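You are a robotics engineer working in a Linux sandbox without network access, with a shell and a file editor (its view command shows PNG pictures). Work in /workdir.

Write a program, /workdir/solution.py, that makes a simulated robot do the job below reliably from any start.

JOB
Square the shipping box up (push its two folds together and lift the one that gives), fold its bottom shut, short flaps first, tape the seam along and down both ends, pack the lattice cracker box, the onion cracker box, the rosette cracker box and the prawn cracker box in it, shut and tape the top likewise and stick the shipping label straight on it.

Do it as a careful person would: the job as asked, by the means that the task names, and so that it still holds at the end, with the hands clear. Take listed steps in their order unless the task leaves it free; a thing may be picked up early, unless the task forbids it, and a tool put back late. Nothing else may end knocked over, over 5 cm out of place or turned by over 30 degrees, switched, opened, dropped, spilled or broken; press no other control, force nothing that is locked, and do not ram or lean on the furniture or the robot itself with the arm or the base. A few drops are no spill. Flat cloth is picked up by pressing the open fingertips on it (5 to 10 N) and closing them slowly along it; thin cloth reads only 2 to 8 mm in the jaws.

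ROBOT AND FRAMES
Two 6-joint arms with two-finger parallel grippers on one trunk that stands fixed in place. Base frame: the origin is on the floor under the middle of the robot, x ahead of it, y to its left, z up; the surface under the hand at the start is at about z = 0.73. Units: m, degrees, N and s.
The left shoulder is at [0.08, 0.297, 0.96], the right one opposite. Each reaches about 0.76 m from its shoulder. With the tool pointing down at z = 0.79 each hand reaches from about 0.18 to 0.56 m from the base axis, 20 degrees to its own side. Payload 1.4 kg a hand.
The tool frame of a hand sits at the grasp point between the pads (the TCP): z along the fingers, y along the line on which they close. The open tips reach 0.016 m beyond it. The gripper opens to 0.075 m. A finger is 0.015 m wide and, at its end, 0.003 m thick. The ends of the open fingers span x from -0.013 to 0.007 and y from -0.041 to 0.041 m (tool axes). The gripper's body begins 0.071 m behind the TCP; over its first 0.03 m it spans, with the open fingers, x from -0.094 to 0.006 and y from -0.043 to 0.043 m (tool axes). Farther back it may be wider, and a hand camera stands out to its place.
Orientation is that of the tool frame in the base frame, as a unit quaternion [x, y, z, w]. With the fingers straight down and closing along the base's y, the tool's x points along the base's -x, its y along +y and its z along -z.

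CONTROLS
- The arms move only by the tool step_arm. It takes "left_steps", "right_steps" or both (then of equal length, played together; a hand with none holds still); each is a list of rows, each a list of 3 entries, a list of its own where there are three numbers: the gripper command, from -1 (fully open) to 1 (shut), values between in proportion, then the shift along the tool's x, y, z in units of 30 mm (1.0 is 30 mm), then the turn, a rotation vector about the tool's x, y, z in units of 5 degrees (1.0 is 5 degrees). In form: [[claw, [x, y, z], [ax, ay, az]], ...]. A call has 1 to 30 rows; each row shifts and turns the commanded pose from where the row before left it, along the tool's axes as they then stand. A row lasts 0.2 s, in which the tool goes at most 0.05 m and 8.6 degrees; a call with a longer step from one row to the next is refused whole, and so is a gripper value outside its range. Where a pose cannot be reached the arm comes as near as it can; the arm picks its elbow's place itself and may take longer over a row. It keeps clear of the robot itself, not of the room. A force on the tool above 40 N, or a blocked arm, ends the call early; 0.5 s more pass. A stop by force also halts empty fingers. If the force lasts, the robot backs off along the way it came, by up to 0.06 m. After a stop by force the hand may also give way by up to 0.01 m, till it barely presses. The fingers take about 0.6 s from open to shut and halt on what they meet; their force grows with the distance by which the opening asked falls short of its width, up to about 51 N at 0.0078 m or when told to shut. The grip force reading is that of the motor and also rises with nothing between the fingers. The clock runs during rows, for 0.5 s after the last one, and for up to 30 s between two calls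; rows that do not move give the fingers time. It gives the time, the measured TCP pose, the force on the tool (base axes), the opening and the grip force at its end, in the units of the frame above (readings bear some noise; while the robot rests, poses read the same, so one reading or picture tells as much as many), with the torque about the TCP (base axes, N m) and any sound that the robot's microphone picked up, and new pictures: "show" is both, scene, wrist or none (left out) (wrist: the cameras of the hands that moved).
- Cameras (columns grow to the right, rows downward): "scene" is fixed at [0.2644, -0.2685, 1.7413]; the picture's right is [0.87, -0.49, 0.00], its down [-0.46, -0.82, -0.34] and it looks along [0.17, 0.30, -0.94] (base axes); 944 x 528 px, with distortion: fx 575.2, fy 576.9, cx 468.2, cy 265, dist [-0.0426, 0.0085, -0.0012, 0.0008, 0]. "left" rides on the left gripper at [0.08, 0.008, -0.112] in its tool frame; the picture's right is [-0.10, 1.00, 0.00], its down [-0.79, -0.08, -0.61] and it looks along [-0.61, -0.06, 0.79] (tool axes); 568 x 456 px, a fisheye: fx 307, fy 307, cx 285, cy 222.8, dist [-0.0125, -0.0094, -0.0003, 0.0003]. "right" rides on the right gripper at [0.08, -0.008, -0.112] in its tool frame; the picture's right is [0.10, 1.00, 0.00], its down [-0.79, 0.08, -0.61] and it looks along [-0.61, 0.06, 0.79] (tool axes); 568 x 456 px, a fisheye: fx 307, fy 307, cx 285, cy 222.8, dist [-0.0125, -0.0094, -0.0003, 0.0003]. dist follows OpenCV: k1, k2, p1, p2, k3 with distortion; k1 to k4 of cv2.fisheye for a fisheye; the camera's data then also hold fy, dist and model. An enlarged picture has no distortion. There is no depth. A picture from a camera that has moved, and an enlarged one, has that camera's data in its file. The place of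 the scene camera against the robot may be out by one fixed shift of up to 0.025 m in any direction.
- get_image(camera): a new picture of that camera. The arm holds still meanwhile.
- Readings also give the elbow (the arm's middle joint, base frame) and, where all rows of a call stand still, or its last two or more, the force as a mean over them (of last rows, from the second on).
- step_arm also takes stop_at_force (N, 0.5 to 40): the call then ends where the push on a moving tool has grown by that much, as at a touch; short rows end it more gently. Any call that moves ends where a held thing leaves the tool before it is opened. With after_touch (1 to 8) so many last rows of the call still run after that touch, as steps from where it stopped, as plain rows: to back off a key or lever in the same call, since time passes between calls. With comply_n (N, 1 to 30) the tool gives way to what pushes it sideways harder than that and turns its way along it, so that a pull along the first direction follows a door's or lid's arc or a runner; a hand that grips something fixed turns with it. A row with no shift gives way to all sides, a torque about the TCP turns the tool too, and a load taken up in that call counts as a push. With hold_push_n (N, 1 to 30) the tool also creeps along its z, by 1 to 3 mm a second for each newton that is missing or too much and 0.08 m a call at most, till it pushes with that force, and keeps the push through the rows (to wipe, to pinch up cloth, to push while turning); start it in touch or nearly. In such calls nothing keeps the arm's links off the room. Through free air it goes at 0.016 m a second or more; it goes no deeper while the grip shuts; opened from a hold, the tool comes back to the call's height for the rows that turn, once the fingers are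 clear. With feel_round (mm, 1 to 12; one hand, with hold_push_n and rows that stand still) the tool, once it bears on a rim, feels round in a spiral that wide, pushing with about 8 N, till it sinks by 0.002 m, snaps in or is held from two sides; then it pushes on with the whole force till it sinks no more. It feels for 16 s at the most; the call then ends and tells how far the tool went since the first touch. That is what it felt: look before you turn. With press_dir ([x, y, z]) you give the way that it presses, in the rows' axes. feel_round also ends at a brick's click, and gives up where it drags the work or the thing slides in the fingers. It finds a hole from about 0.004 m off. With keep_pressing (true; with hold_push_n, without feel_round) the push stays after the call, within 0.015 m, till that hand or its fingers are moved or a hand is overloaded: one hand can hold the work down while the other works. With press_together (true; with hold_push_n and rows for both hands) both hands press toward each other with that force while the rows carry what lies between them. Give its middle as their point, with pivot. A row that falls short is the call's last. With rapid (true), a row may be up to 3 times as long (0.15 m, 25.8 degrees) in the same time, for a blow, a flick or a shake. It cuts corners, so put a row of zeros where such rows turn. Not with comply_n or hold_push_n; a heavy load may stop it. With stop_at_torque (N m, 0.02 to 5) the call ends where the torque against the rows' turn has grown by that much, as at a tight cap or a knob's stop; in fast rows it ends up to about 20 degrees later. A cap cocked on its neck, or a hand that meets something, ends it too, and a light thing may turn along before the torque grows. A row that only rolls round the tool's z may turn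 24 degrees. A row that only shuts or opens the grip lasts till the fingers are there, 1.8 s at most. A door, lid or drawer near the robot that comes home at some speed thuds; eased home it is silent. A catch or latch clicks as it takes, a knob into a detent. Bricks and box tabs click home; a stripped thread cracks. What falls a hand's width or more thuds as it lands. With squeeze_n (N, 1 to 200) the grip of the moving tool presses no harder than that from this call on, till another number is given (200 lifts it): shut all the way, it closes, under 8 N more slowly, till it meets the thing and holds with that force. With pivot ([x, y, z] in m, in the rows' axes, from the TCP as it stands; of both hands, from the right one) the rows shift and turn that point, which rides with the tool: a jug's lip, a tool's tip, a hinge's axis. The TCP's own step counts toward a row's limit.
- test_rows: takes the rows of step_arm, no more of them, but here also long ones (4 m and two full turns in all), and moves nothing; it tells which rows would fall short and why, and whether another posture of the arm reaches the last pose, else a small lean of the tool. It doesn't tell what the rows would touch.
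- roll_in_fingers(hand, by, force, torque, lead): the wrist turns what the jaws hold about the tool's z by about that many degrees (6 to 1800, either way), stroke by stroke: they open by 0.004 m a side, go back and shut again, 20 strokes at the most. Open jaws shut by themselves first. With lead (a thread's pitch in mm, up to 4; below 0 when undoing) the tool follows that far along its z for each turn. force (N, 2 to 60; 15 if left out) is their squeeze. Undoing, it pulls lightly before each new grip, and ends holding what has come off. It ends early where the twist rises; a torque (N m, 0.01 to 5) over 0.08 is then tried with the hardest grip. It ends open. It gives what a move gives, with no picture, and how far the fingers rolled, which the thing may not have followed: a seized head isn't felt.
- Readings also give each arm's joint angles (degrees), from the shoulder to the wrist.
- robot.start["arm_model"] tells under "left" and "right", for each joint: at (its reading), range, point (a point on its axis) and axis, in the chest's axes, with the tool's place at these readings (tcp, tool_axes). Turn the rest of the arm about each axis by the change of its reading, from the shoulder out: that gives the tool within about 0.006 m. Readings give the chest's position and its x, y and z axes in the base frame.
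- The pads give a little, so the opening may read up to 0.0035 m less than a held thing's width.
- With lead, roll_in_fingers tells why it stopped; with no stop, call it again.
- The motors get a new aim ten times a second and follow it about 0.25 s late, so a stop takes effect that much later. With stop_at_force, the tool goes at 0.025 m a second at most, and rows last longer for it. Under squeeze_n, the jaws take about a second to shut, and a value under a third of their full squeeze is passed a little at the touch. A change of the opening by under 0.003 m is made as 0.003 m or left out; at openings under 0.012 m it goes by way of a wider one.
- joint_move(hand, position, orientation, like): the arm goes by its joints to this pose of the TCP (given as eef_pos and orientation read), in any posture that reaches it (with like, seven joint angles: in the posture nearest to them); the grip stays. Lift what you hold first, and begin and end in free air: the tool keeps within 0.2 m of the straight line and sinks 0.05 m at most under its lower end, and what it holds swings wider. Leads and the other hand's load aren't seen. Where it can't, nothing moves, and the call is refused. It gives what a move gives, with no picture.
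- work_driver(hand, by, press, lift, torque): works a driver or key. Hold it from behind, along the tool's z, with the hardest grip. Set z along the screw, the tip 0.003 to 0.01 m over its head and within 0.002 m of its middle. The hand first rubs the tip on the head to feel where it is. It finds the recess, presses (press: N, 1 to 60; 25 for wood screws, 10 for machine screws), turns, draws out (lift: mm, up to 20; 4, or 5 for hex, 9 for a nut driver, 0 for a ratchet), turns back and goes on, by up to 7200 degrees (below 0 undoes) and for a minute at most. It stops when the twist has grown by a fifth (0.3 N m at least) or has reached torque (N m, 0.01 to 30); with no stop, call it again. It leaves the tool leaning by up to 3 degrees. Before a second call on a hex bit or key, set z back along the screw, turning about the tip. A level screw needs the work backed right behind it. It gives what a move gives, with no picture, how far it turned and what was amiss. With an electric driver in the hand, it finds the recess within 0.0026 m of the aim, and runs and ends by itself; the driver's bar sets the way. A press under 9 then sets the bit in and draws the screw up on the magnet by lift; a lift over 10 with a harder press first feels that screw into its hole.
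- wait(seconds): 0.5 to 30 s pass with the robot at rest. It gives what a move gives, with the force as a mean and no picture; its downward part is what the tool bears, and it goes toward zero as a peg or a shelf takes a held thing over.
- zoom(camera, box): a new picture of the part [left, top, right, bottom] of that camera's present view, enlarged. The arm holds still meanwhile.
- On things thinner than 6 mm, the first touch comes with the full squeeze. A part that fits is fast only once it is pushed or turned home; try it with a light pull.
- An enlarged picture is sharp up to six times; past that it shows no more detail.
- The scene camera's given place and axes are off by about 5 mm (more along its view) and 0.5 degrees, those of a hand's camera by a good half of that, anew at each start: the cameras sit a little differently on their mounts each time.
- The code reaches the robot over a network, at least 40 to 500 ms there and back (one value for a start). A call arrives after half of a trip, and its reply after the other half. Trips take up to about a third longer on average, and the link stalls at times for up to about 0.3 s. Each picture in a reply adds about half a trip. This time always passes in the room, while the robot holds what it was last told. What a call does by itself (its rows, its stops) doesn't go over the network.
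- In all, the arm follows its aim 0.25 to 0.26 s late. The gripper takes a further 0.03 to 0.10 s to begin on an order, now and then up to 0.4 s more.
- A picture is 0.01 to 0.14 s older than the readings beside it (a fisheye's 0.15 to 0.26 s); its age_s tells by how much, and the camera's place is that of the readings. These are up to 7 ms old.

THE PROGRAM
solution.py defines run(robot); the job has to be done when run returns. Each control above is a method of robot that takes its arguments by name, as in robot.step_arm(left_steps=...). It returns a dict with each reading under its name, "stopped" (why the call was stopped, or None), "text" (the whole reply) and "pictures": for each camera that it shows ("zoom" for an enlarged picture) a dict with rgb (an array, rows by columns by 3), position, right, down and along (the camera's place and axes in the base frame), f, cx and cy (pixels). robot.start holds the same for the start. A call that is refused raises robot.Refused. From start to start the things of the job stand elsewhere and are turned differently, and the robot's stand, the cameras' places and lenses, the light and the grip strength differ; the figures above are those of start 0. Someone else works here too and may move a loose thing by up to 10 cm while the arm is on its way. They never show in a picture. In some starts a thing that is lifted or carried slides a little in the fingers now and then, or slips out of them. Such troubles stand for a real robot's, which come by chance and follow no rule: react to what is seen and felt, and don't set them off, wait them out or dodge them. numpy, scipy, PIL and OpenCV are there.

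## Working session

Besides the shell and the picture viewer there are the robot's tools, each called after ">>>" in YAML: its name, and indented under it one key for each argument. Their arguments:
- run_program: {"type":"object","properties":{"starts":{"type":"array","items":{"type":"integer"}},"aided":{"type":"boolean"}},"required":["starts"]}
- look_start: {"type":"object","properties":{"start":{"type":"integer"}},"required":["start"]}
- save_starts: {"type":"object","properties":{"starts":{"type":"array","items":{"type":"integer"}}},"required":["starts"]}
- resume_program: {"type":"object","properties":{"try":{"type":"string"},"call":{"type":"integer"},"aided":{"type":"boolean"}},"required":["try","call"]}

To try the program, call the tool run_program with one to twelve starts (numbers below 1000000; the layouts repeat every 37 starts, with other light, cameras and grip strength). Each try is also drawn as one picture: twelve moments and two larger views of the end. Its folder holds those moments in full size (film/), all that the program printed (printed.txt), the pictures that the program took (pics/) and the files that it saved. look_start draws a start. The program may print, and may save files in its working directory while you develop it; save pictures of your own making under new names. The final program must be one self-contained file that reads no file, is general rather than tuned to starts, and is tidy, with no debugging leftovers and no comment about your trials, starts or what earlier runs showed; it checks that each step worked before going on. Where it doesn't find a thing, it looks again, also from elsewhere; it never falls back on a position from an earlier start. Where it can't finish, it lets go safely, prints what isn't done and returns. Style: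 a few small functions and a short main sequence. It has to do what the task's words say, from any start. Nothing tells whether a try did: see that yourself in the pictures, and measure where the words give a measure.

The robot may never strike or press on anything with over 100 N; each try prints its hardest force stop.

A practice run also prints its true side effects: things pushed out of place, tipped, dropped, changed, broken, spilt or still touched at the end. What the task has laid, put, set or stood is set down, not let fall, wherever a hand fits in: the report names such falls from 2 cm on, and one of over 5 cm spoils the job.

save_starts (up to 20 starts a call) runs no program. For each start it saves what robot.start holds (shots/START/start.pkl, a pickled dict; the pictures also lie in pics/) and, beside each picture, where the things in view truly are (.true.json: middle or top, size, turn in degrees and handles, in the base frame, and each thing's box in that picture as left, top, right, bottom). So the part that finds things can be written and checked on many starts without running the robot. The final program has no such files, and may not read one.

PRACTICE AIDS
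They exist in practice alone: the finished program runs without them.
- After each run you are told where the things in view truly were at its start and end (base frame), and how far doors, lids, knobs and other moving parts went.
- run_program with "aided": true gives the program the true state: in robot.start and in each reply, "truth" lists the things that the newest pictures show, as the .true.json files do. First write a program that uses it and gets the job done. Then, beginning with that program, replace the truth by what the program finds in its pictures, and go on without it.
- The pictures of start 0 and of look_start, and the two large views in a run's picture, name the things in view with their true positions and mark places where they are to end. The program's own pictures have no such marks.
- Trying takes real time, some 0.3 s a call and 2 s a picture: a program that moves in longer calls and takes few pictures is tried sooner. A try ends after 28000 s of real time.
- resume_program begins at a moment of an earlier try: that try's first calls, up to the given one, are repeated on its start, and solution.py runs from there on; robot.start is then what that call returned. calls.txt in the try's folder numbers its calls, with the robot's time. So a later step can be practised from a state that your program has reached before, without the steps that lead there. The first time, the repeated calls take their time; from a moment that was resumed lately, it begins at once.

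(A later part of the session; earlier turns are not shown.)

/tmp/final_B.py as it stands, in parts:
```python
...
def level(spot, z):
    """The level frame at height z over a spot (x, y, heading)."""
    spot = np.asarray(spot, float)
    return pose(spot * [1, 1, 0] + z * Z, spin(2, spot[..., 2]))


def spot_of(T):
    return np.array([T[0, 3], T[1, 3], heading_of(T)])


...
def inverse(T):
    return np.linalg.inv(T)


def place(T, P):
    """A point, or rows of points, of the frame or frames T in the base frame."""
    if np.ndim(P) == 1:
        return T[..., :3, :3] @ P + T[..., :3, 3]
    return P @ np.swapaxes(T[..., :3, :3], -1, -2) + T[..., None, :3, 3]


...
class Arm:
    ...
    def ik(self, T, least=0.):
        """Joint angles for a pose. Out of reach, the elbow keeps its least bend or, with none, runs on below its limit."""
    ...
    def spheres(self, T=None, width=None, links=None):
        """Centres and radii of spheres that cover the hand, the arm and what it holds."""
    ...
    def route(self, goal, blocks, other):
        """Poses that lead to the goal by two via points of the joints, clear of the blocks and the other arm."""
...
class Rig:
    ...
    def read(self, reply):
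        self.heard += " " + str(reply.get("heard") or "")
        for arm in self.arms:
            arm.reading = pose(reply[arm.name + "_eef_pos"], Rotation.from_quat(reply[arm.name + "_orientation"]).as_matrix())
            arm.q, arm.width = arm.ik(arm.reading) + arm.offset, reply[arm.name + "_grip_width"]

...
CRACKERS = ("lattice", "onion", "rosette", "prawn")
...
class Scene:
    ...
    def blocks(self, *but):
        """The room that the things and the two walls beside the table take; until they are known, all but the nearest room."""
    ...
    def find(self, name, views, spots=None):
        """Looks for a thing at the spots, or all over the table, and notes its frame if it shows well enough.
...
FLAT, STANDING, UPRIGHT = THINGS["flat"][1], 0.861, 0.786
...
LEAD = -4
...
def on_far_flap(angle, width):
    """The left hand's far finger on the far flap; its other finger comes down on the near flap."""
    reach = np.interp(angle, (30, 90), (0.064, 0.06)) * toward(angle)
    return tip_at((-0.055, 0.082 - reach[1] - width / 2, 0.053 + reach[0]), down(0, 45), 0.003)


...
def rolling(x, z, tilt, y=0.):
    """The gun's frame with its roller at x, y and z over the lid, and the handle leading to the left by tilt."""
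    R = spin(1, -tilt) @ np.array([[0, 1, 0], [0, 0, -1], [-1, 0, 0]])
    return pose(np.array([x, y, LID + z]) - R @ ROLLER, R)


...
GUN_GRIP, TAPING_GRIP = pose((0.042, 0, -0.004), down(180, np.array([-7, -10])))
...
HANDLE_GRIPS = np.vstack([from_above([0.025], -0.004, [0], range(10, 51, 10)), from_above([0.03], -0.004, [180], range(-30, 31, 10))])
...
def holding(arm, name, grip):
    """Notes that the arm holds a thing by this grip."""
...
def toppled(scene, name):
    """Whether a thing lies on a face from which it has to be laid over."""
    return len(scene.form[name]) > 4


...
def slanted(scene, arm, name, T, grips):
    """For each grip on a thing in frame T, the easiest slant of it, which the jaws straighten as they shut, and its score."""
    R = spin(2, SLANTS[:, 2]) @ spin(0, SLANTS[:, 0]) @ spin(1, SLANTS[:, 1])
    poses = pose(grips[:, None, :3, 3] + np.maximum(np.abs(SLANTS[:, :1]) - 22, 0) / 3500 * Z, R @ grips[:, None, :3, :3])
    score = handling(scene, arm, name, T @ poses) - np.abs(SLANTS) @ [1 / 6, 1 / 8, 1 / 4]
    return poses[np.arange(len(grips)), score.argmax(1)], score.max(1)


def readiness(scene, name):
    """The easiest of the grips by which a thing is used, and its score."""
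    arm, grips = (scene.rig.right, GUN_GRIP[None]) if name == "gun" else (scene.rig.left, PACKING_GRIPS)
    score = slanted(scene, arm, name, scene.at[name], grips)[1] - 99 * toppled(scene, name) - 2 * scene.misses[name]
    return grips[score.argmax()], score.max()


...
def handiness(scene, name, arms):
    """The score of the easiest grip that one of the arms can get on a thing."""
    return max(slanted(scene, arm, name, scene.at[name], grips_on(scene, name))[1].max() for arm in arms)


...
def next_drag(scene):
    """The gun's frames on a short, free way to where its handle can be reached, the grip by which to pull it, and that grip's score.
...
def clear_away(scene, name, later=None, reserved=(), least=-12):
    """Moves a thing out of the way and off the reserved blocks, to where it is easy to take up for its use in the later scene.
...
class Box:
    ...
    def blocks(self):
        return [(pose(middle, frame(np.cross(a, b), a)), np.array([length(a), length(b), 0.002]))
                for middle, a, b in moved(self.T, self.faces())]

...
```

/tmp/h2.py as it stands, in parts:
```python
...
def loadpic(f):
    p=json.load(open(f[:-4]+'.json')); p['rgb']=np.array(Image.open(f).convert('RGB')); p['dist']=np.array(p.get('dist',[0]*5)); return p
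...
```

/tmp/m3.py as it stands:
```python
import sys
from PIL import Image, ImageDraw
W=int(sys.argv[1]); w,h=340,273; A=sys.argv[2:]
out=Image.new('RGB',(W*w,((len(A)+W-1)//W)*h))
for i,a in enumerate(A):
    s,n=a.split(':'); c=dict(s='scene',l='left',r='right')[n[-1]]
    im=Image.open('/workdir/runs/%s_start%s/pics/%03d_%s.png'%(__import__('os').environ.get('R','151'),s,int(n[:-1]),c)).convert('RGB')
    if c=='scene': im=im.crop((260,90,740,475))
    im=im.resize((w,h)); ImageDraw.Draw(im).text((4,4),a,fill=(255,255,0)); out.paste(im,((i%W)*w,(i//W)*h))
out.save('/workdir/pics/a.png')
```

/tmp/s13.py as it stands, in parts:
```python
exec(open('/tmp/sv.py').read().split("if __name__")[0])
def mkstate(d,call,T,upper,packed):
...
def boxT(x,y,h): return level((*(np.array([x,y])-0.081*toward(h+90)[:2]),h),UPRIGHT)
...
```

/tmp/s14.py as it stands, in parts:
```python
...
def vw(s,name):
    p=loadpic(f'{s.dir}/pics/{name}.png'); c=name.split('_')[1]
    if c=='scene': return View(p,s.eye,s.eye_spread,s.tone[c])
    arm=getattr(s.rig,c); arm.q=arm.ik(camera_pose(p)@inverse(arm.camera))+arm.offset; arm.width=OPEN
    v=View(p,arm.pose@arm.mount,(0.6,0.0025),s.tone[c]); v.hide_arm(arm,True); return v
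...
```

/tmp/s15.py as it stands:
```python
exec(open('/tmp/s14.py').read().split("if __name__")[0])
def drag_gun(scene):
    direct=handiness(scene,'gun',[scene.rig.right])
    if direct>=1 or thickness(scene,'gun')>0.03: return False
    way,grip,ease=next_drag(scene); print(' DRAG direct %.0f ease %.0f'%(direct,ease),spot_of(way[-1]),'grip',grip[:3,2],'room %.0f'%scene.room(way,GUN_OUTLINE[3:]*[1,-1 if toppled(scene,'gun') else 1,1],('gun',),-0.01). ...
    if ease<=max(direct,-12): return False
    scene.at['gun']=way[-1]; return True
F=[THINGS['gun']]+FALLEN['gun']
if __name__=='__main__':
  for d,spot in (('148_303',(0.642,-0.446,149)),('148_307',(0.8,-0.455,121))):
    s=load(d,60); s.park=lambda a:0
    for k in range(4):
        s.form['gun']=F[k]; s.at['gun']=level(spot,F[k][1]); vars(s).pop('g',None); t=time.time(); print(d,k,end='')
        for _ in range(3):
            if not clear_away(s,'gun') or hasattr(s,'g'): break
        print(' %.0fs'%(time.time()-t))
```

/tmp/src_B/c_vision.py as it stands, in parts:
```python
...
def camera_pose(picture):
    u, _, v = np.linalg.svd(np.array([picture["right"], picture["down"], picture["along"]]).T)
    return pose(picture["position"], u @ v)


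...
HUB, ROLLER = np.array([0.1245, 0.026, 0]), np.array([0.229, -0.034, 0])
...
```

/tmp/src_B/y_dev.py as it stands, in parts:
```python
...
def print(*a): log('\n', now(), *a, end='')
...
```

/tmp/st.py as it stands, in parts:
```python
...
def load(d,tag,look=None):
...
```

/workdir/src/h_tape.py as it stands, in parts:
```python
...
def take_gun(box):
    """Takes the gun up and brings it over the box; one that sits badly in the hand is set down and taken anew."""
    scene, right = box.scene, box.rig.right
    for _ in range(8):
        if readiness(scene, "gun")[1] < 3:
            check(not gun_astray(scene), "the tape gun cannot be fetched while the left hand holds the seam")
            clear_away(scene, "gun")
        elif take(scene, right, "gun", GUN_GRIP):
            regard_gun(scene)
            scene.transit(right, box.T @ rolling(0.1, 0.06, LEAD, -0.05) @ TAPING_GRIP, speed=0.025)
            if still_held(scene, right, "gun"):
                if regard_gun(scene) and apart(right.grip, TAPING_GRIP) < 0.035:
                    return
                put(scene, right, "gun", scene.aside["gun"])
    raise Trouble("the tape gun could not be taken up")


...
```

View /workdir/pics/a.png

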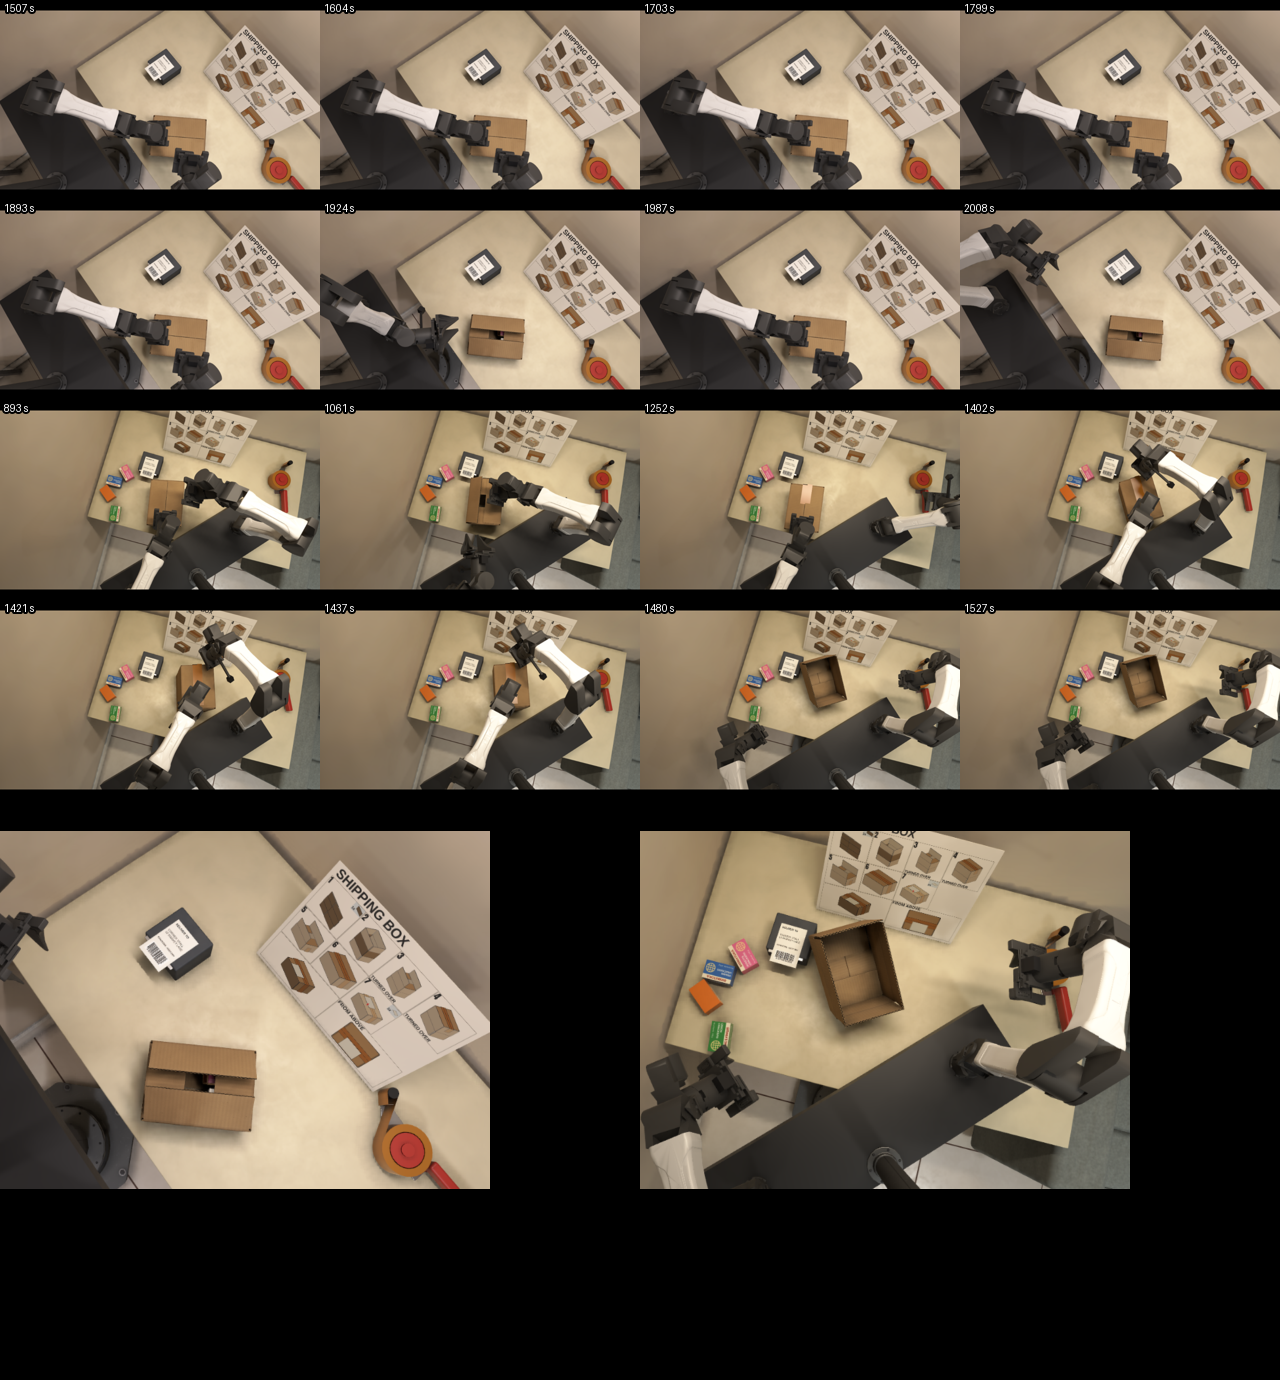

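```bash
cd /workdir && sed -n 1,186p src/f_box.py; cat /tmp/sv.py; ls runs/152_start322/pics | grep png | sort -n | sed 's/.png//' | awk -F_ '$1>=66&&$1<=470{printf "%s%s ",$1,substr($2,1,1)}'
```

```text
# ---------------------------------------------------------------- the shipping box

FOOTPRINT = grid((-0.11, -0.04, 0.04, 0.11), (-0.08, 0, 0.08), [0])
LEFT, RIGHT, NEAR, FAR = range(4)
BOTTOM_UP, TOP_UP = (dict(upper=np.full(4, angle), lower=np.full(4, 90 - angle)) for angle in (90., 0.))
RESTS = (pose(UPRIGHT * Z), pose(0.844 * Z, spin(1, -90)), pose(0.814 * Z, spin(0, 90)))
FOLDS = [dict(upper=np.array(angles, float)) for angles in (
    (0, 0, 0, 0), (90, 0, 0, 0), (0, 90, 0, 0), (90, 90, 0, 50), (90, 45, 0, 15), (90, 90, 0, 0), (90, 90, 53, 53),
    (90, 90, 0, 30), (90, 90, 45, 30), (90, 90, 90, 90))]


def skew(shear, wall):
    """From the middle of a sheared box to the frame that fits its near (-1) or far (1) wall."""
    return pose(0.081 * wall * (toward(shear) - Y))


def prised(shear):
    """From the frame of the flat box to that of the box that lies there opened a little."""
    return pose((-0.02, 0, 0)) @ LYING @ skew(2, -1) @ skew(shear, 1)


class Station:
    """Some work at the box: the height of its frame, the spot liked for it, the turns allowed and the hands' goals."""

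    def __init__(self, scene, z, liked, turns, goals, outline=FOOTPRINT):
        self.scene, self.z, self.liked, self.turns, self.goals, self.outline = scene, z, liked, np.array(turns), goals, outline

    def rate(self, frames, but=(), least=-10):
        """Scores frames by their room and by how easy the goals are.

        A goal may hold several poses, of which the easiest counts, or several stages of those.
        """
        blocks, score = self.scene.blocks("box", *but), self.scene.room(frames, self.outline, ("box",) + but)
        for arm, goal in self.goals:
            good = score > least
            score[good] = np.minimum(score[good], arm.ease(frames[good, None, None], goal, blocks, 0.04, least=least).min(1).max(1))
        return score

    def best(self, but=(), enough=14):
        """A frame at which the goals are easy, as near to the liked spot as may be, and its score."""
        spots = grid(np.arange(0.26, 0.6, 0.012), np.arange(-0.34, 0.12, 0.012), self.liked[2] + self.turns)
        costs, best = length((spots - self.liked) * [25, 25, 0.12]), (-np.inf, None, None)
        for part in np.array_split(costs.argsort(), 12):
            if enough - costs[part[0]] > best[0]:
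                frames = level(spots[part], self.z)
                score = self.rate(frames, but, max(-15, best[0] + costs[part[0]]))
                best = max(best, *zip(np.minimum(score, enough) - costs[part], frames, score), key=lambda choice: choice[0])
        if best[2] < 5:
            frames = level(spot_of(best[1]) + grid(*[np.linspace(-1, 1, 7)] * 3) * [0.012, 0.012, 4.5], self.z)
            return max(zip(frames, self.rate(frames, but, best[2] - 1)), key=lambda choice: choice[1])
        return best[1:]

    def hindrances(self):
        """The fewest loose things that have to be moved for the work to be about as easy as without any."""
        ideal, best = self.best(LOOSE)
        names = LOOSE if self.best()[1] < min(7, best - 2) else ()
        for name in sorted(names, key=lambda name: -length((self.scene.at[name] - ideal)[:3, 3])):
            others = tuple(other for other in names if other != name)
            names = others if self.best(others)[1] >= min(7, best - 2) else names
        return names


class Box:
    """The opened box: the frame of its middle, its shear, and the angles of its upper and lower flaps."""

    def __init__(self, scene, T, shear):
        self.scene, self.rig, self.T, self.shear = scene, scene.rig, T, shear
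        self.upper, self.lower = np.zeros((2, 4))
        self.grip, self.taped, self.packed = None, False, []
        scene.box = self

    @property
    def empty(self):
        return self.lower.max() < 45

    @property
    def lying(self):
        return self.T[2, 2] < 0.7

    @property
    def closing(self):
        """Whether the work has got to the flaps that are on top."""
        return not self.lying and self.shear > 52 and (not self.taped or len(self.packed) == len(CRACKERS))

    def wall(self, wall):
        return self.T @ skew(self.shear, wall)

    def faces(self):
        return carton(self.shear, self.upper, self.lower)

    def blocks(self):
        return [(pose(middle, frame(np.cross(a, b), a)), np.array([length(a), length(b), 0.002]))
                for middle, a, b in moved(self.T, self.faces())]

    def fit(self, views, lost, reach, shear, bend):
        """Fits the frame, the shear and the upper flaps to views; returns the share of the outline that shows.

        If the box is lost, it is sought first, turned by up to that angle.
        """
        if lost:
            spots = grid(*[np.arange(-0.14, 0.14, 0.013) * (1 + lost / 200)] * 2, range(-lost, lost + 1, 8)) + self.T[:3, 3] * [1, 1, 0]
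            spot = next(search(views, model((moved(pose(R=self.T[:3, :3]), self.faces()), "card")), self.T[2, 3], spots, 1))
            self.T, reach = level(spot, self.T[2, 3]) @ pose(R=self.T[:3, :3]), 0.02
        near = self.wall(-1)
        fit = Fit(lambda x: moved(nudged(near, x[:6]) @ skew(x[6], 1), carton(x[6], x[7:], self.lower)), ["card"] * 12,
                  np.r_[np.zeros(6), self.shear, self.upper],
                  np.r_[[5 if lost else 1] * 2, 400 * reach, reach, reach, 0.011 if lost else 0.003, shear, np.broadcast_to(bend, 4)], views, reach)
        self.shear, self.upper = fit.x[6], fit.x[7:]
        self.T = nudged(near, fit.x[:6] * [0, 0, 1, 1, 1, 0]) @ skew(self.shear, 1)
        return fit.share

    def lighting(self, views):
        """Scores the taped, empty box by whether it is dark inside or bright on its bottom, as its outline is the same either way up."""
        P = place(self.T, grid(np.linspace(-0.09, 0.09, 12), (-0.06, -0.04, 0.04, 0.06), [LID if self.empty else 0.131]))
        shades = [shade for view in views if place(inverse(self.T), view.T[:3, 3])[2] > 0.2 for shade in view.shades(P)]
        if len(shades) < 8 or self.packed or not self.taped:
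            return 0
        return np.clip(np.median(shades) + 0.7, -0.3, 0.3) * (0.6 if self.empty else -0.6)

    def look(self, reach=0.015, shear=2, bend=5, or_else=(), unlikely=(), searches=(0, 40)):
        """Corrects what is known of the box from pictures, and returns how far it is from where it was.

        or_else and unlikely list other states that it may be in.
        """
        views, before, tried = self.scene.views(self.T[:3, 3]), self.T, []
        for lost in searches:
            for doubt, state in [(0, {})] + [(0.03, state) for state in or_else] + [(0.12, state) for state in unlikely]:
                box = copy.copy(self)
                vars(box).update(state)
                share = box.fit(views, lost, reach, shear, bend)
                area = sum(view.covered(box.blocks(), "card", before[:3, 3]) for view in views)
                tried.append((share + 40 * area + box.lighting(views) - doubt - 0.04 * bool(lost), share, box))
            _, share, box = max(tried, key=lambda entry: entry[0])
            if share > (0.58 if not lost else 0.26 if self.grip else 0.45):
                vars(self).update(vars(box))
                return length(self.T[:3, 3] - before[:3, 3])
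        raise Trouble("the box is not where it should be")

    def locate(self):
        """Finds the box anew, however it has come to lie, and how far its flaps are folded."""
        spots, states = [spot_of(self.T) + (0, 0, turn) for turn in (0, 180)], []
        if self.empty and not self.taped:
            plain = dict(upper=np.zeros(4))
            states += [dict(plain, T=level(spots[0], STANDING), shear=shear) for shear in (15, 42, 70, 90)]
            states += [dict(plain, T=level(spot, FLAT) @ prised(shear), shear=shear) for spot in spots for shear in (2, 25, 50, 80)]
        elif self.taped and not self.packed:
            states += [dict(BOTTOM_UP, T=level(spots[0], STANDING))]
            states += [dict(TOP_UP, T=level(spot, 0) @ rest) for spot in spots for rest in RESTS]
        self.look(0.02, 8, 8, states + FOLDS[::3] * self.closing, searches=[88])
        if self.closing:
            self.look(0.015, 4, 12, FOLDS)
        if self.lying and self.shear < 12:
            self.T, self.shear = lengthwise(self.scene.views(self.T[:3, 3]), level(spot_of(self.T), FLAT)) @ LYING, 2

    def take(self, arm, wall, grip):
        """Grips the near or far upper flap; grip gives the hand's pose for its side and the flap's angle."""
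        def goal():
            return self.wall(wall) @ grip(arm.side, self.upper[FAR if wall > 0 else NEAR])

        for _ in range(4):
            away = self.way_off(arm, goal())
            self.scene.transit(arm, shifted(goal(), away), 0.06 if self.shear > 55 else 0.04)
            if self.look() > 0.02:
                continue
            self.rig.settle({arm: shifted(goal(), 0.6 * away)}, tries=1)
            self.rig.settle({arm: goal()})
            self.rig.grip(arm, 0, 4, squeeze_n=200)
            if arm.width > 0.001:
                return self.hold(arm, wall)
            self.leave(arm)
        raise Trouble("the %s hand got no grip on the flap" % arm.name)

    def hold(self, arm, wall):
        self.grip = arm, wall, inverse(self.wall(wall)) @ arm.pose

    def bend(self, grip, angle):
        """Turns the flap that is held to this angle."""
        arm, wall, _ = self.grip
        flap = FAR if wall > 0 else NEAR
        held = arm.pose @ inverse(grip(arm.side, self.upper[flap]))
        for stage in np.linspace(self.upper[flap], angle, max(2, int(abs(angle - self.upper[flap]) / 20 + 1.6)))[1:]:
            self.rig.settle({arm: grip(arm.side, stage)}, held)
            self.upper[flap] = stage
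        self.hold(arm, wall)

# offline replay of a survey: python3 sv.py RUN_startN ...
exec(open('/tmp/h2.py').read())
def truth_of(n):
    out={}
    for f in glob.glob(f'/workdir/shots/{n%37}/pics/*.true.json'):
        t=json.load(open(f)); out.update({x['name']:x for x in (t if isinstance(t,list) else t['things'])})
    return out
def true_spot(TR,name):
    if name=='flat':
        i=TR.get('shipping box inside'); return i and np.r_[(np.array(i['top'])+0.08*toward(i['yaw'])+0.045*toward(i['yaw']+90))[:2],i['yaw']]
    t=TR.get(dict(label='shipping label',gun='red tape gun').get(name,name+' cracker box'))
    if not t: return None
    if name=='gun': return np.r_[(np.array(t['centre'])+spin(2,t['yaw'])@[-0.0934,-0.017,0])[:2],t['yaw']]
    return np.r_[t['centre'][:2],t['yaw']+90*(name=='label')]
def off(TR,name,T):
    t=true_spot(TR,name)
    if t is None: return '(%.2f,%.2f,%.0f)'%tuple(spot_of(T))
    d=spot_of(T)-t; return '%.0f,%.0f/%.0f'%(d[0]*1000,d[1]*1000,wrapped(d[2]))
SH=[]; _F=Fit.__init__
def _i(s,*a,**k): _F(s,*a,**k); SH.append(s.share)
Fit.__init__=_i
class Replay(Fake):
    def __init__(s,d):
        n=int(d.split('start')[-1]); Fake.__init__(s,n%37); s.files=sorted(f for f in glob.glob(f'/workdir/runs/{d}/pics/*.png'))
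        s.start['pictures']={c:loadpic(f'/workdir/runs/{d}/pics/000_{c}.png') for c in('scene','left','right')}
        s.q={c:[f for f in s.files if f.endswith(c+'.png')][1:] for c in('scene','left','right')}; s.TR=truth_of(n)
    def get_image(s,camera): return dict(pictures={camera:loadpic(s.q[camera].pop(0))})
def replay(d):
    r=Replay(d); s=Scene(Rig(r)); m0={a:inverse(pose(Fake(int(d.split('start')[-1])%37).start[a.name+'_eef_pos'],Rotation.from_quat(r.start[a.name+'_orientation']).as_matrix()))@camera_pose(Fake(int(d.split('start')[-1])%37).start['pictures'][a.name]) for a in s.rig.arms}
    for a in s.rig.arms: a.camera=m0[a]
    def park(arm): arm.q=np.array([5 if arm.side>0 else -65,-35,110,65,90,0.]); arm.aim=arm.pose
    def transit(arm,*a,**k): arm.q=arm.ik(camera_pose(loadpic(r.q[arm.name][0]))@inverse(m0[arm]))+arm.offset; arm.aim=arm.pose
    s.park=park; s.rig.transit=transit; s.rig.grip=lambda *a,**k:0; s.postures=lambda arm,count,*t:range(count)
    if int(d[:3])<94:
        s.postures=lambda arm,count,*t:range(6); r.q['scene']=r.q['scene'][:1]*20; v0=s.view; keep={}
        def view(arm=None):
            if arm: return v0(arm)
            if not keep: keep[0]=v0()
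            return copy.copy(keep[0])
        s.view=view; [park(a) for a in s.rig.arms]; view()
    s.seek=lambda n:print(' SEEK',n,end='')
    f0=s.find; s.seen=[]
    def find(name,views,*a,**k):
        SH.clear(); ok=f0(name,views,*a,**k); s.seen.append((name,views)); print('',name[:3],ok and off(r.TR,name,s.at[name]),'/'.join('%.0f'%(100*x) for x in SH),end=';'); SH.clear(); return ok
    s.find=find; s.TR=r.TR
    return s
if __name__=='__main__' and sys.argv[0].endswith('sv.py'):
  for d in sys.argv[1:]:
    s=replay(d); t=time.time(); print(d,end='')
    try: s.survey()
    except (Trouble,IndexError) as e: print(' EXC',repr(e),end='')
    print('\n   =>',*[n[:3]+' '+off(s.TR,n,T)+';' for n,T in s.at.items()],'%.0fs'%(time.time()-t))
066s 068s 072s 073r 079r 087s 088r 092s 093l 099s 100l 102s 103l 105s 106l 108s 109l 110r 113s 114l 115r 126s 127l 128r 132s 133l 134r 151s 152l 153r 155s 156l 157r 168s 169l 170r 180s 181l 182r 190s 191l 192r 200s 201l 202r 204s 205l 206r 222s 223l 224r 232s 233l 234r 236s 237l 238r 250s 251l 252r 259s 260l 261r 288s 289l 290r 304s 305l 306r 310s 311l 312r 317r 320r 366r 376s 377l 378r 381s 382l 383r 386s 387l 388r 394s 395l 396r 398s 399l 400r 403s 404l 405r 421s 422l 423r 425s 426l 427r 439s 440l 441r 444s 445l 446r 454s 455r 469s 470l 
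```

```bash
cd /workdir && R=152 python3 /tmp/m3.py 5 322:68s 322:87s 322:310s 322:376s 322:378r 322:381s 322:421s 322:439s 322:469s 322:703s 327:976s 327:989s 327:1008s 327:1009l 327:1010r; cat > /tmp/s20.py <<'E'
exec(open('/tmp/s13.py').read().rsplit("if __name__",1)[0].replace('.split("if __name__")[0]','.rsplit("if __name__",1)[0]'))
d=sys.argv[1]; call={'152_start322':1202,'152_start327':1007}[d]
T=boxT(0.491,-0.073,-42) if '322' in d else level((0.42,-0.19,-14),UPRIGHT)
s,save=mkstate(d,call,T,(88,88,53,53) if '322' in d else (0,0,0,0),CRACKERS if '322' in d else ())
save(60)
E
python3 /tmp/s20.py 152_start322 > /tmp/o1.txt 2>&1 & python3 /tmp/s20.py 152_start327 > /tmp/o2.txt 2>&1; wait; cat /tmp/o1.txt /tmp/o2.txt
```

```text
 lea (0.77,-0.16,1) 92; fla 12,3/1 96; lab 8,6/2 81; gun (0.40,-0.51,11) 92; lat 6,3/1 86/37; oni 3,4/1 68/41/68/19; ros 5,6/1 57/71; pra 3,6/1 34/75;
   => fla 10,2/0; tab (0.63,-0.17,-0); lea (0.77,-0.17,-0); lab 9,5/1; gun (0.40,-0.52,10); lat 7,3/0; oni 9,4/-0; ros 9,4/0; pra 8,6/0;
 lea (0.50,-0.37,-47) 91; fla -6,1/0 98; lab -4,1/0 92; gun (0.02,-0.44,-46) 88; lat -4,-1/-0 81/23; oni -7,1/-1 79/35; ros -8,0/0 95/95; pra -4,1/-0 82/36;
   => fla -9,1/-0; tab (0.35,-0.31,-45); lea (0.50,-0.37,-47); lab -7,2/0; gun (0.02,-0.44,-46); lat -5,1/-0; oni -5,3/-1; ros -7,3/0; pra -3,2/-0;
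```

View /workdir/pics/a.png

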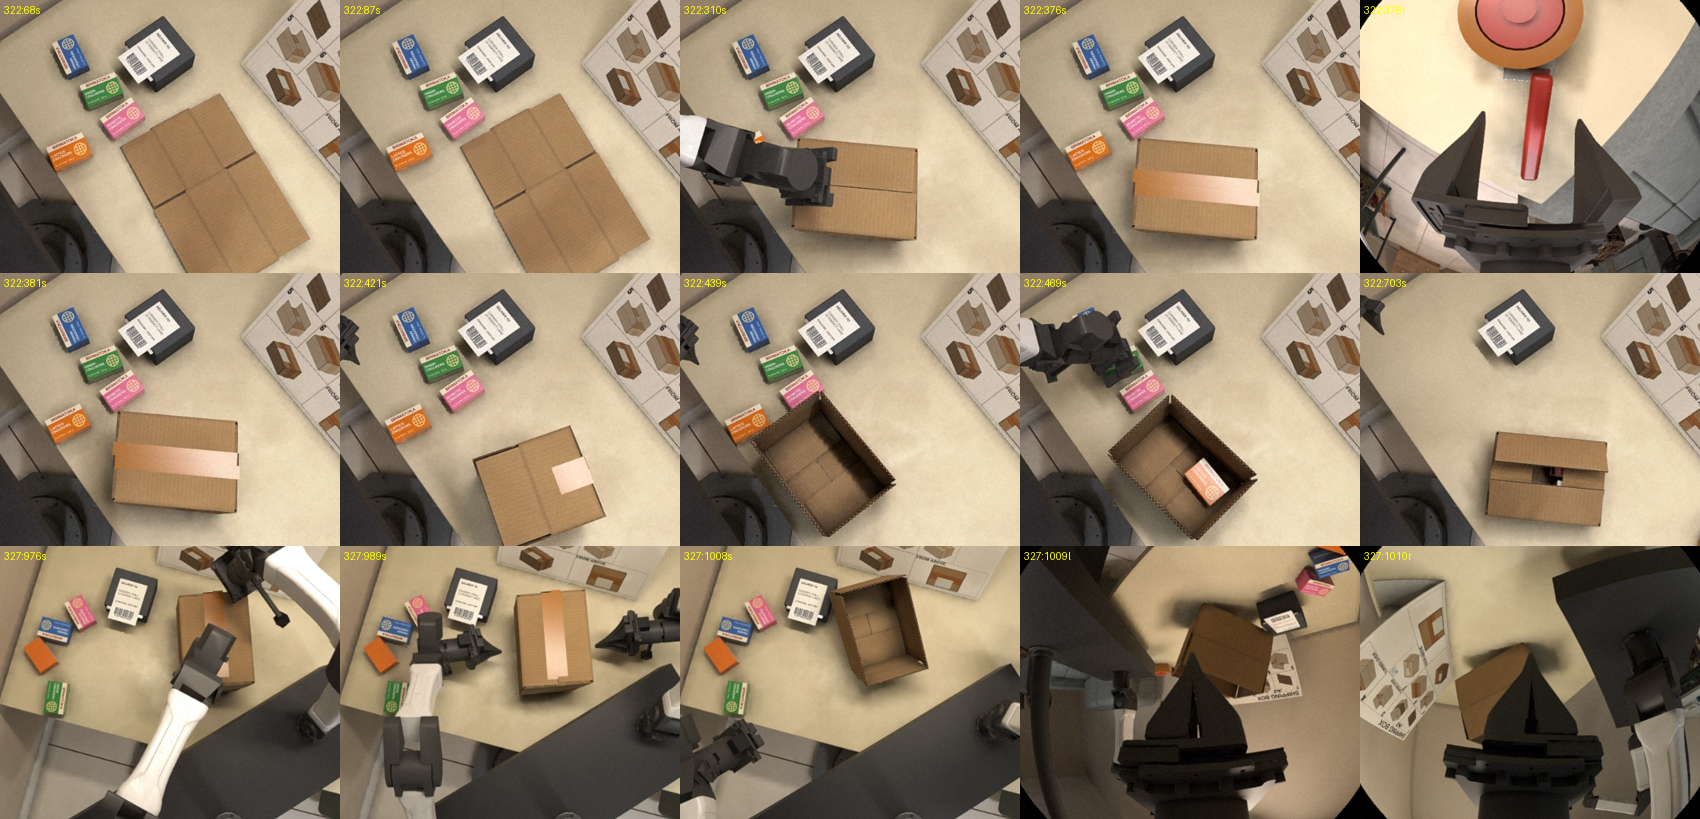

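```bash
cd /workdir && ls runs/152_start322/pics | grep png | sort -n | sed 's/.png//' | awk -F_ '$1>=620&&$1<=712{printf "%s%s ",$1,substr($2,1,1)}'; echo; cat > /tmp/s21.py <<'E'
exec(open('/tmp/s15.py').read().rsplit("if __name__",1)[0])
s=load('152_322',60); s.park=lambda a:0
n=sorted(int(f.split('/')[-1].split('_')[0]) for f in glob.glob(s.dir+'/pics/*_scene.png'))
for k in (376,439,n[-1]):
    s.at.pop('gun',None); ok=s.find('gun',[vw(s,'%d_scene'%k)]); print(k,ok,ok and spot_of(s.at['gun']),ok and toppled(s,'gun'))
r=s.rig.right
print('handiness',handiness(s,'gun',[r]),'readiness',readiness(s,'gun')[1])
way,grip,e=next_drag(s); print(spot_of(way[-1]),e)
print(clear_away(s,'gun'))
print(s.box.T, slanted(s,r,'gun',s.at['gun'],HANDLE_GRIPS)[1])
E
python3 /tmp/s21.py
```

```text
620s 621l 622r 628s 629l 630r 654s 655l 656r 670s 671l 672r 676s 677l 678r 683r 691r 693r 695s 703s 704l 705r 706s 707l 708r 711s 712l 
376 False False False
439 True [ 0.46  -0.186 90.503] True
1230 True [ 0.753 -0.628 91.728] False
handiness -36.41325423584161 readiness -57.38249507578226
[  0.602  -0.424 127.581] -55.44546015866551
 DRAG direct -36 ease -55 [  0.602  -0.424 127.581] grip [ 0.22  -0.604 -0.766] room 1False
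[[ 0.743  0.669  0.     0.437]
 [-0.669  0.743  0.    -0.133]
 [ 0.     0.     1.     0.786]
 [ 0.     0.     0.     1.   ]] [-47.976 -52.984 -61.076 -73.    -90.34  -90.952 -75.981 -63.859 -54.542 -48.052 -41.3   -36.413]
```

```bash
cd /workdir && grep -n "^HUB\|^ROLLER\|HUB, ROLLER\|GUN_OUTLINE =\|^PLATE" -A1 src/c_vision.py | head; grep -n " gun=(" -A4 src/c_vision.py | head -12; cat > /tmp/s22.py <<'E'
exec(open('/tmp/s15.py').read().rsplit("if __name__",1)[0])
def path(d,tag,aside=None):
    s=load(d,tag); r,l=s.rig.right,s.rig.left; s.at.pop('gun',None)
    p=loadpic(aside); r.q=r.ik(camera_pose(p)@inverse(r.camera))+r.offset; r.aim=r.pose; r.width=r.jaws=0.022
    holding(r,'gun',GUN_GRIP); l.q=l.ik(s.box.T@on_far_flap(90,0.06)); s.box.upper=np.full(4,90.)
    W=[r.aim]+r.route(s.box.T@rolling(0.1,0.06,LEAD,-0.05)@TAPING_GRIP,s.blocks(),l.spheres())
    print(d)
    for T in W[::2]:
        G=T@inverse(GUN_GRIP); print('  tcp',T[:3,3],'hub',place(G,HUB),'gun x',G[:3,0],'z',G[:3,2],'q',r.ik(T).round())
path('152_322',60,'/workdir/runs/152_start322/pics/683_right.png')
E
python3 /tmp/s22.py; sed -n '655,680p' runs/152_start322/calls.txt | tr '\n' ';'; python3 - <<'E'
import json
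for n in (678,683,691,693): 
    j=json.load(open('/workdir/runs/152_start322/pics/%d_right.json'%n)); print(n,j['position'],j['along'])
E
```

```text
337:HUB, ROLLER = np.array([0.1245, 0.026, 0]), np.array([0.229, -0.034, 0])
338:PLATE = np.array([[(0.1, 0.007, -0.029), (0.051, -0.002, 0), (0, 0.03, 0)], [(0.151, 0.003, -0.0289), (0.037, -0.038, 0), (0.037, -0.004, 0)]])
339-TAPE = np.array([[(0.194, 0.006, 0), (0.025, -0.045, 0), 0.024 * Z]])
--
342:GUN_OUTLINE = np.vstack([grid((-0.06, 0, 0.06), [0], [0]), HUB + 0.055 * toward(np.arange(0, 360, 45)), ROLLER + [0.015, 0, 0]])
343-CRACKER_OUTLINE = grid((-0.043, 0, 0.043), (-0.027, 0.027), [0])
352:    gun=(model((brick((0.064, 0.01, 0.0135), 0.002 * Z), "red"), (TAPE, "roll"), (disc(HUB + 0.026 * Z, 0.035), "red"),
353-               (disc(HUB + 0.025 * Z, 0.051), "roll"), (drum(HUB, 0.051, 30), "roll")), 0.759, (0.09, 0.012, 0), (0.156, 0.066, 0.03)),
354-    **{name: (cracker_model(name), 0.749, (0, 0, 0), (0.0425, 0.027, 0.019)) for name in CRACKERS})
355-FALLEN = dict(  # other forms of a thing, each followed by the turns after which it topples the right way, and their costs
356-    gun=[fallen_gun(180, 0), fallen_gun(-90, 20.5), fallen_gun(90, 7)],
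152_322
  tcp [ 0.431 -0.643  0.823] hub [ 0.49  -0.58   0.827] gun x [0.872 0.49  0.002] z [-0.001 -0.002  1.   ] q [-50.  57.  58.  64.  83. 101.]
  tcp [ 0.486 -0.588  0.871] hub [ 0.51  -0.505  0.878] gun x [0.552 0.826 0.117] z [-0.276  0.049  0.96 ] q [-44.  48.  66.  53.  74.  82.]
  tcp [ 0.522 -0.525  0.919] hub [ 0.507 -0.44   0.912] gun x [0.107 0.993 0.051] z [-0.54   0.015  0.842] q [-38.  40.  74.  42.  65.  62.]
  tcp [ 0.54  -0.459  0.964] hub [ 0.497 -0.391  0.932] gun x [-0.304  0.933 -0.191] z [-0.744 -0.108  0.66 ] q [-32.  31.  83.  31.  56.  43.]
  tcp [ 0.544 -0.393  1.006] hub [ 0.495 -0.356  0.945] gun x [-0.517  0.671 -0.53 ] z [-0.845 -0.301  0.443] q [-26.  23.  91.  20.  47.  24.]
  tcp [ 0.536 -0.328  1.046] hub [ 0.506 -0.325  0.964] gun x [-0.438  0.314 -0.842] z [-0.818 -0.528  0.228] q [-20.  14.  99.   9.  38.   5.]
  tcp [ 0.515 -0.266  1.085] hub [ 0.525 -0.285  1.001] gun x [-0.087  0.008 -0.996] z [-0.666 -0.745  0.052] q [-14.   6. 107.  -2.  29. -14.]
655 1143.2 s step_arm;656 1146.5 s step_arm;657 1148.2 s step_arm;658 1149.5 s step_arm;659 1150.5 s joint_move;660 1153.8 s step_arm;661 1154.2 s get_image;662 1158.4 s step_arm;663 1158.8 s get_image;664 1163.0 s step_arm;665 1163.3 s get_image;666 1166.0 s step_arm;667 1168.0 s step_arm;668 1169.7 s step_arm;669 1171.4 s step_arm;670 1172.5 s joint_move;671 1175.7 s step_arm;672 1181.3 s step_arm;673 1181.7 s get_image;674 1182.2 s get_image;675 1182.7 s get_image;676 1184.8 s get_image;677 1185.3 s get_image;678 1185.9 s get_image;679 1194.9 s step_arm;680 1196.1 s step_arm;678 [0.487, -0.6033, 0.927] [-0.4597, -0.2648, -0.8477]
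683 [0.4846, -0.6017, 0.9374] [-0.462, -0.2617, -0.8473]
691 [0.0778, -0.4423, 1.0097] [0.991, 0.1191, -0.0612]
693 [0.337, -0.2203, 1.054] [0.6653, -0.2542, -0.702]
```

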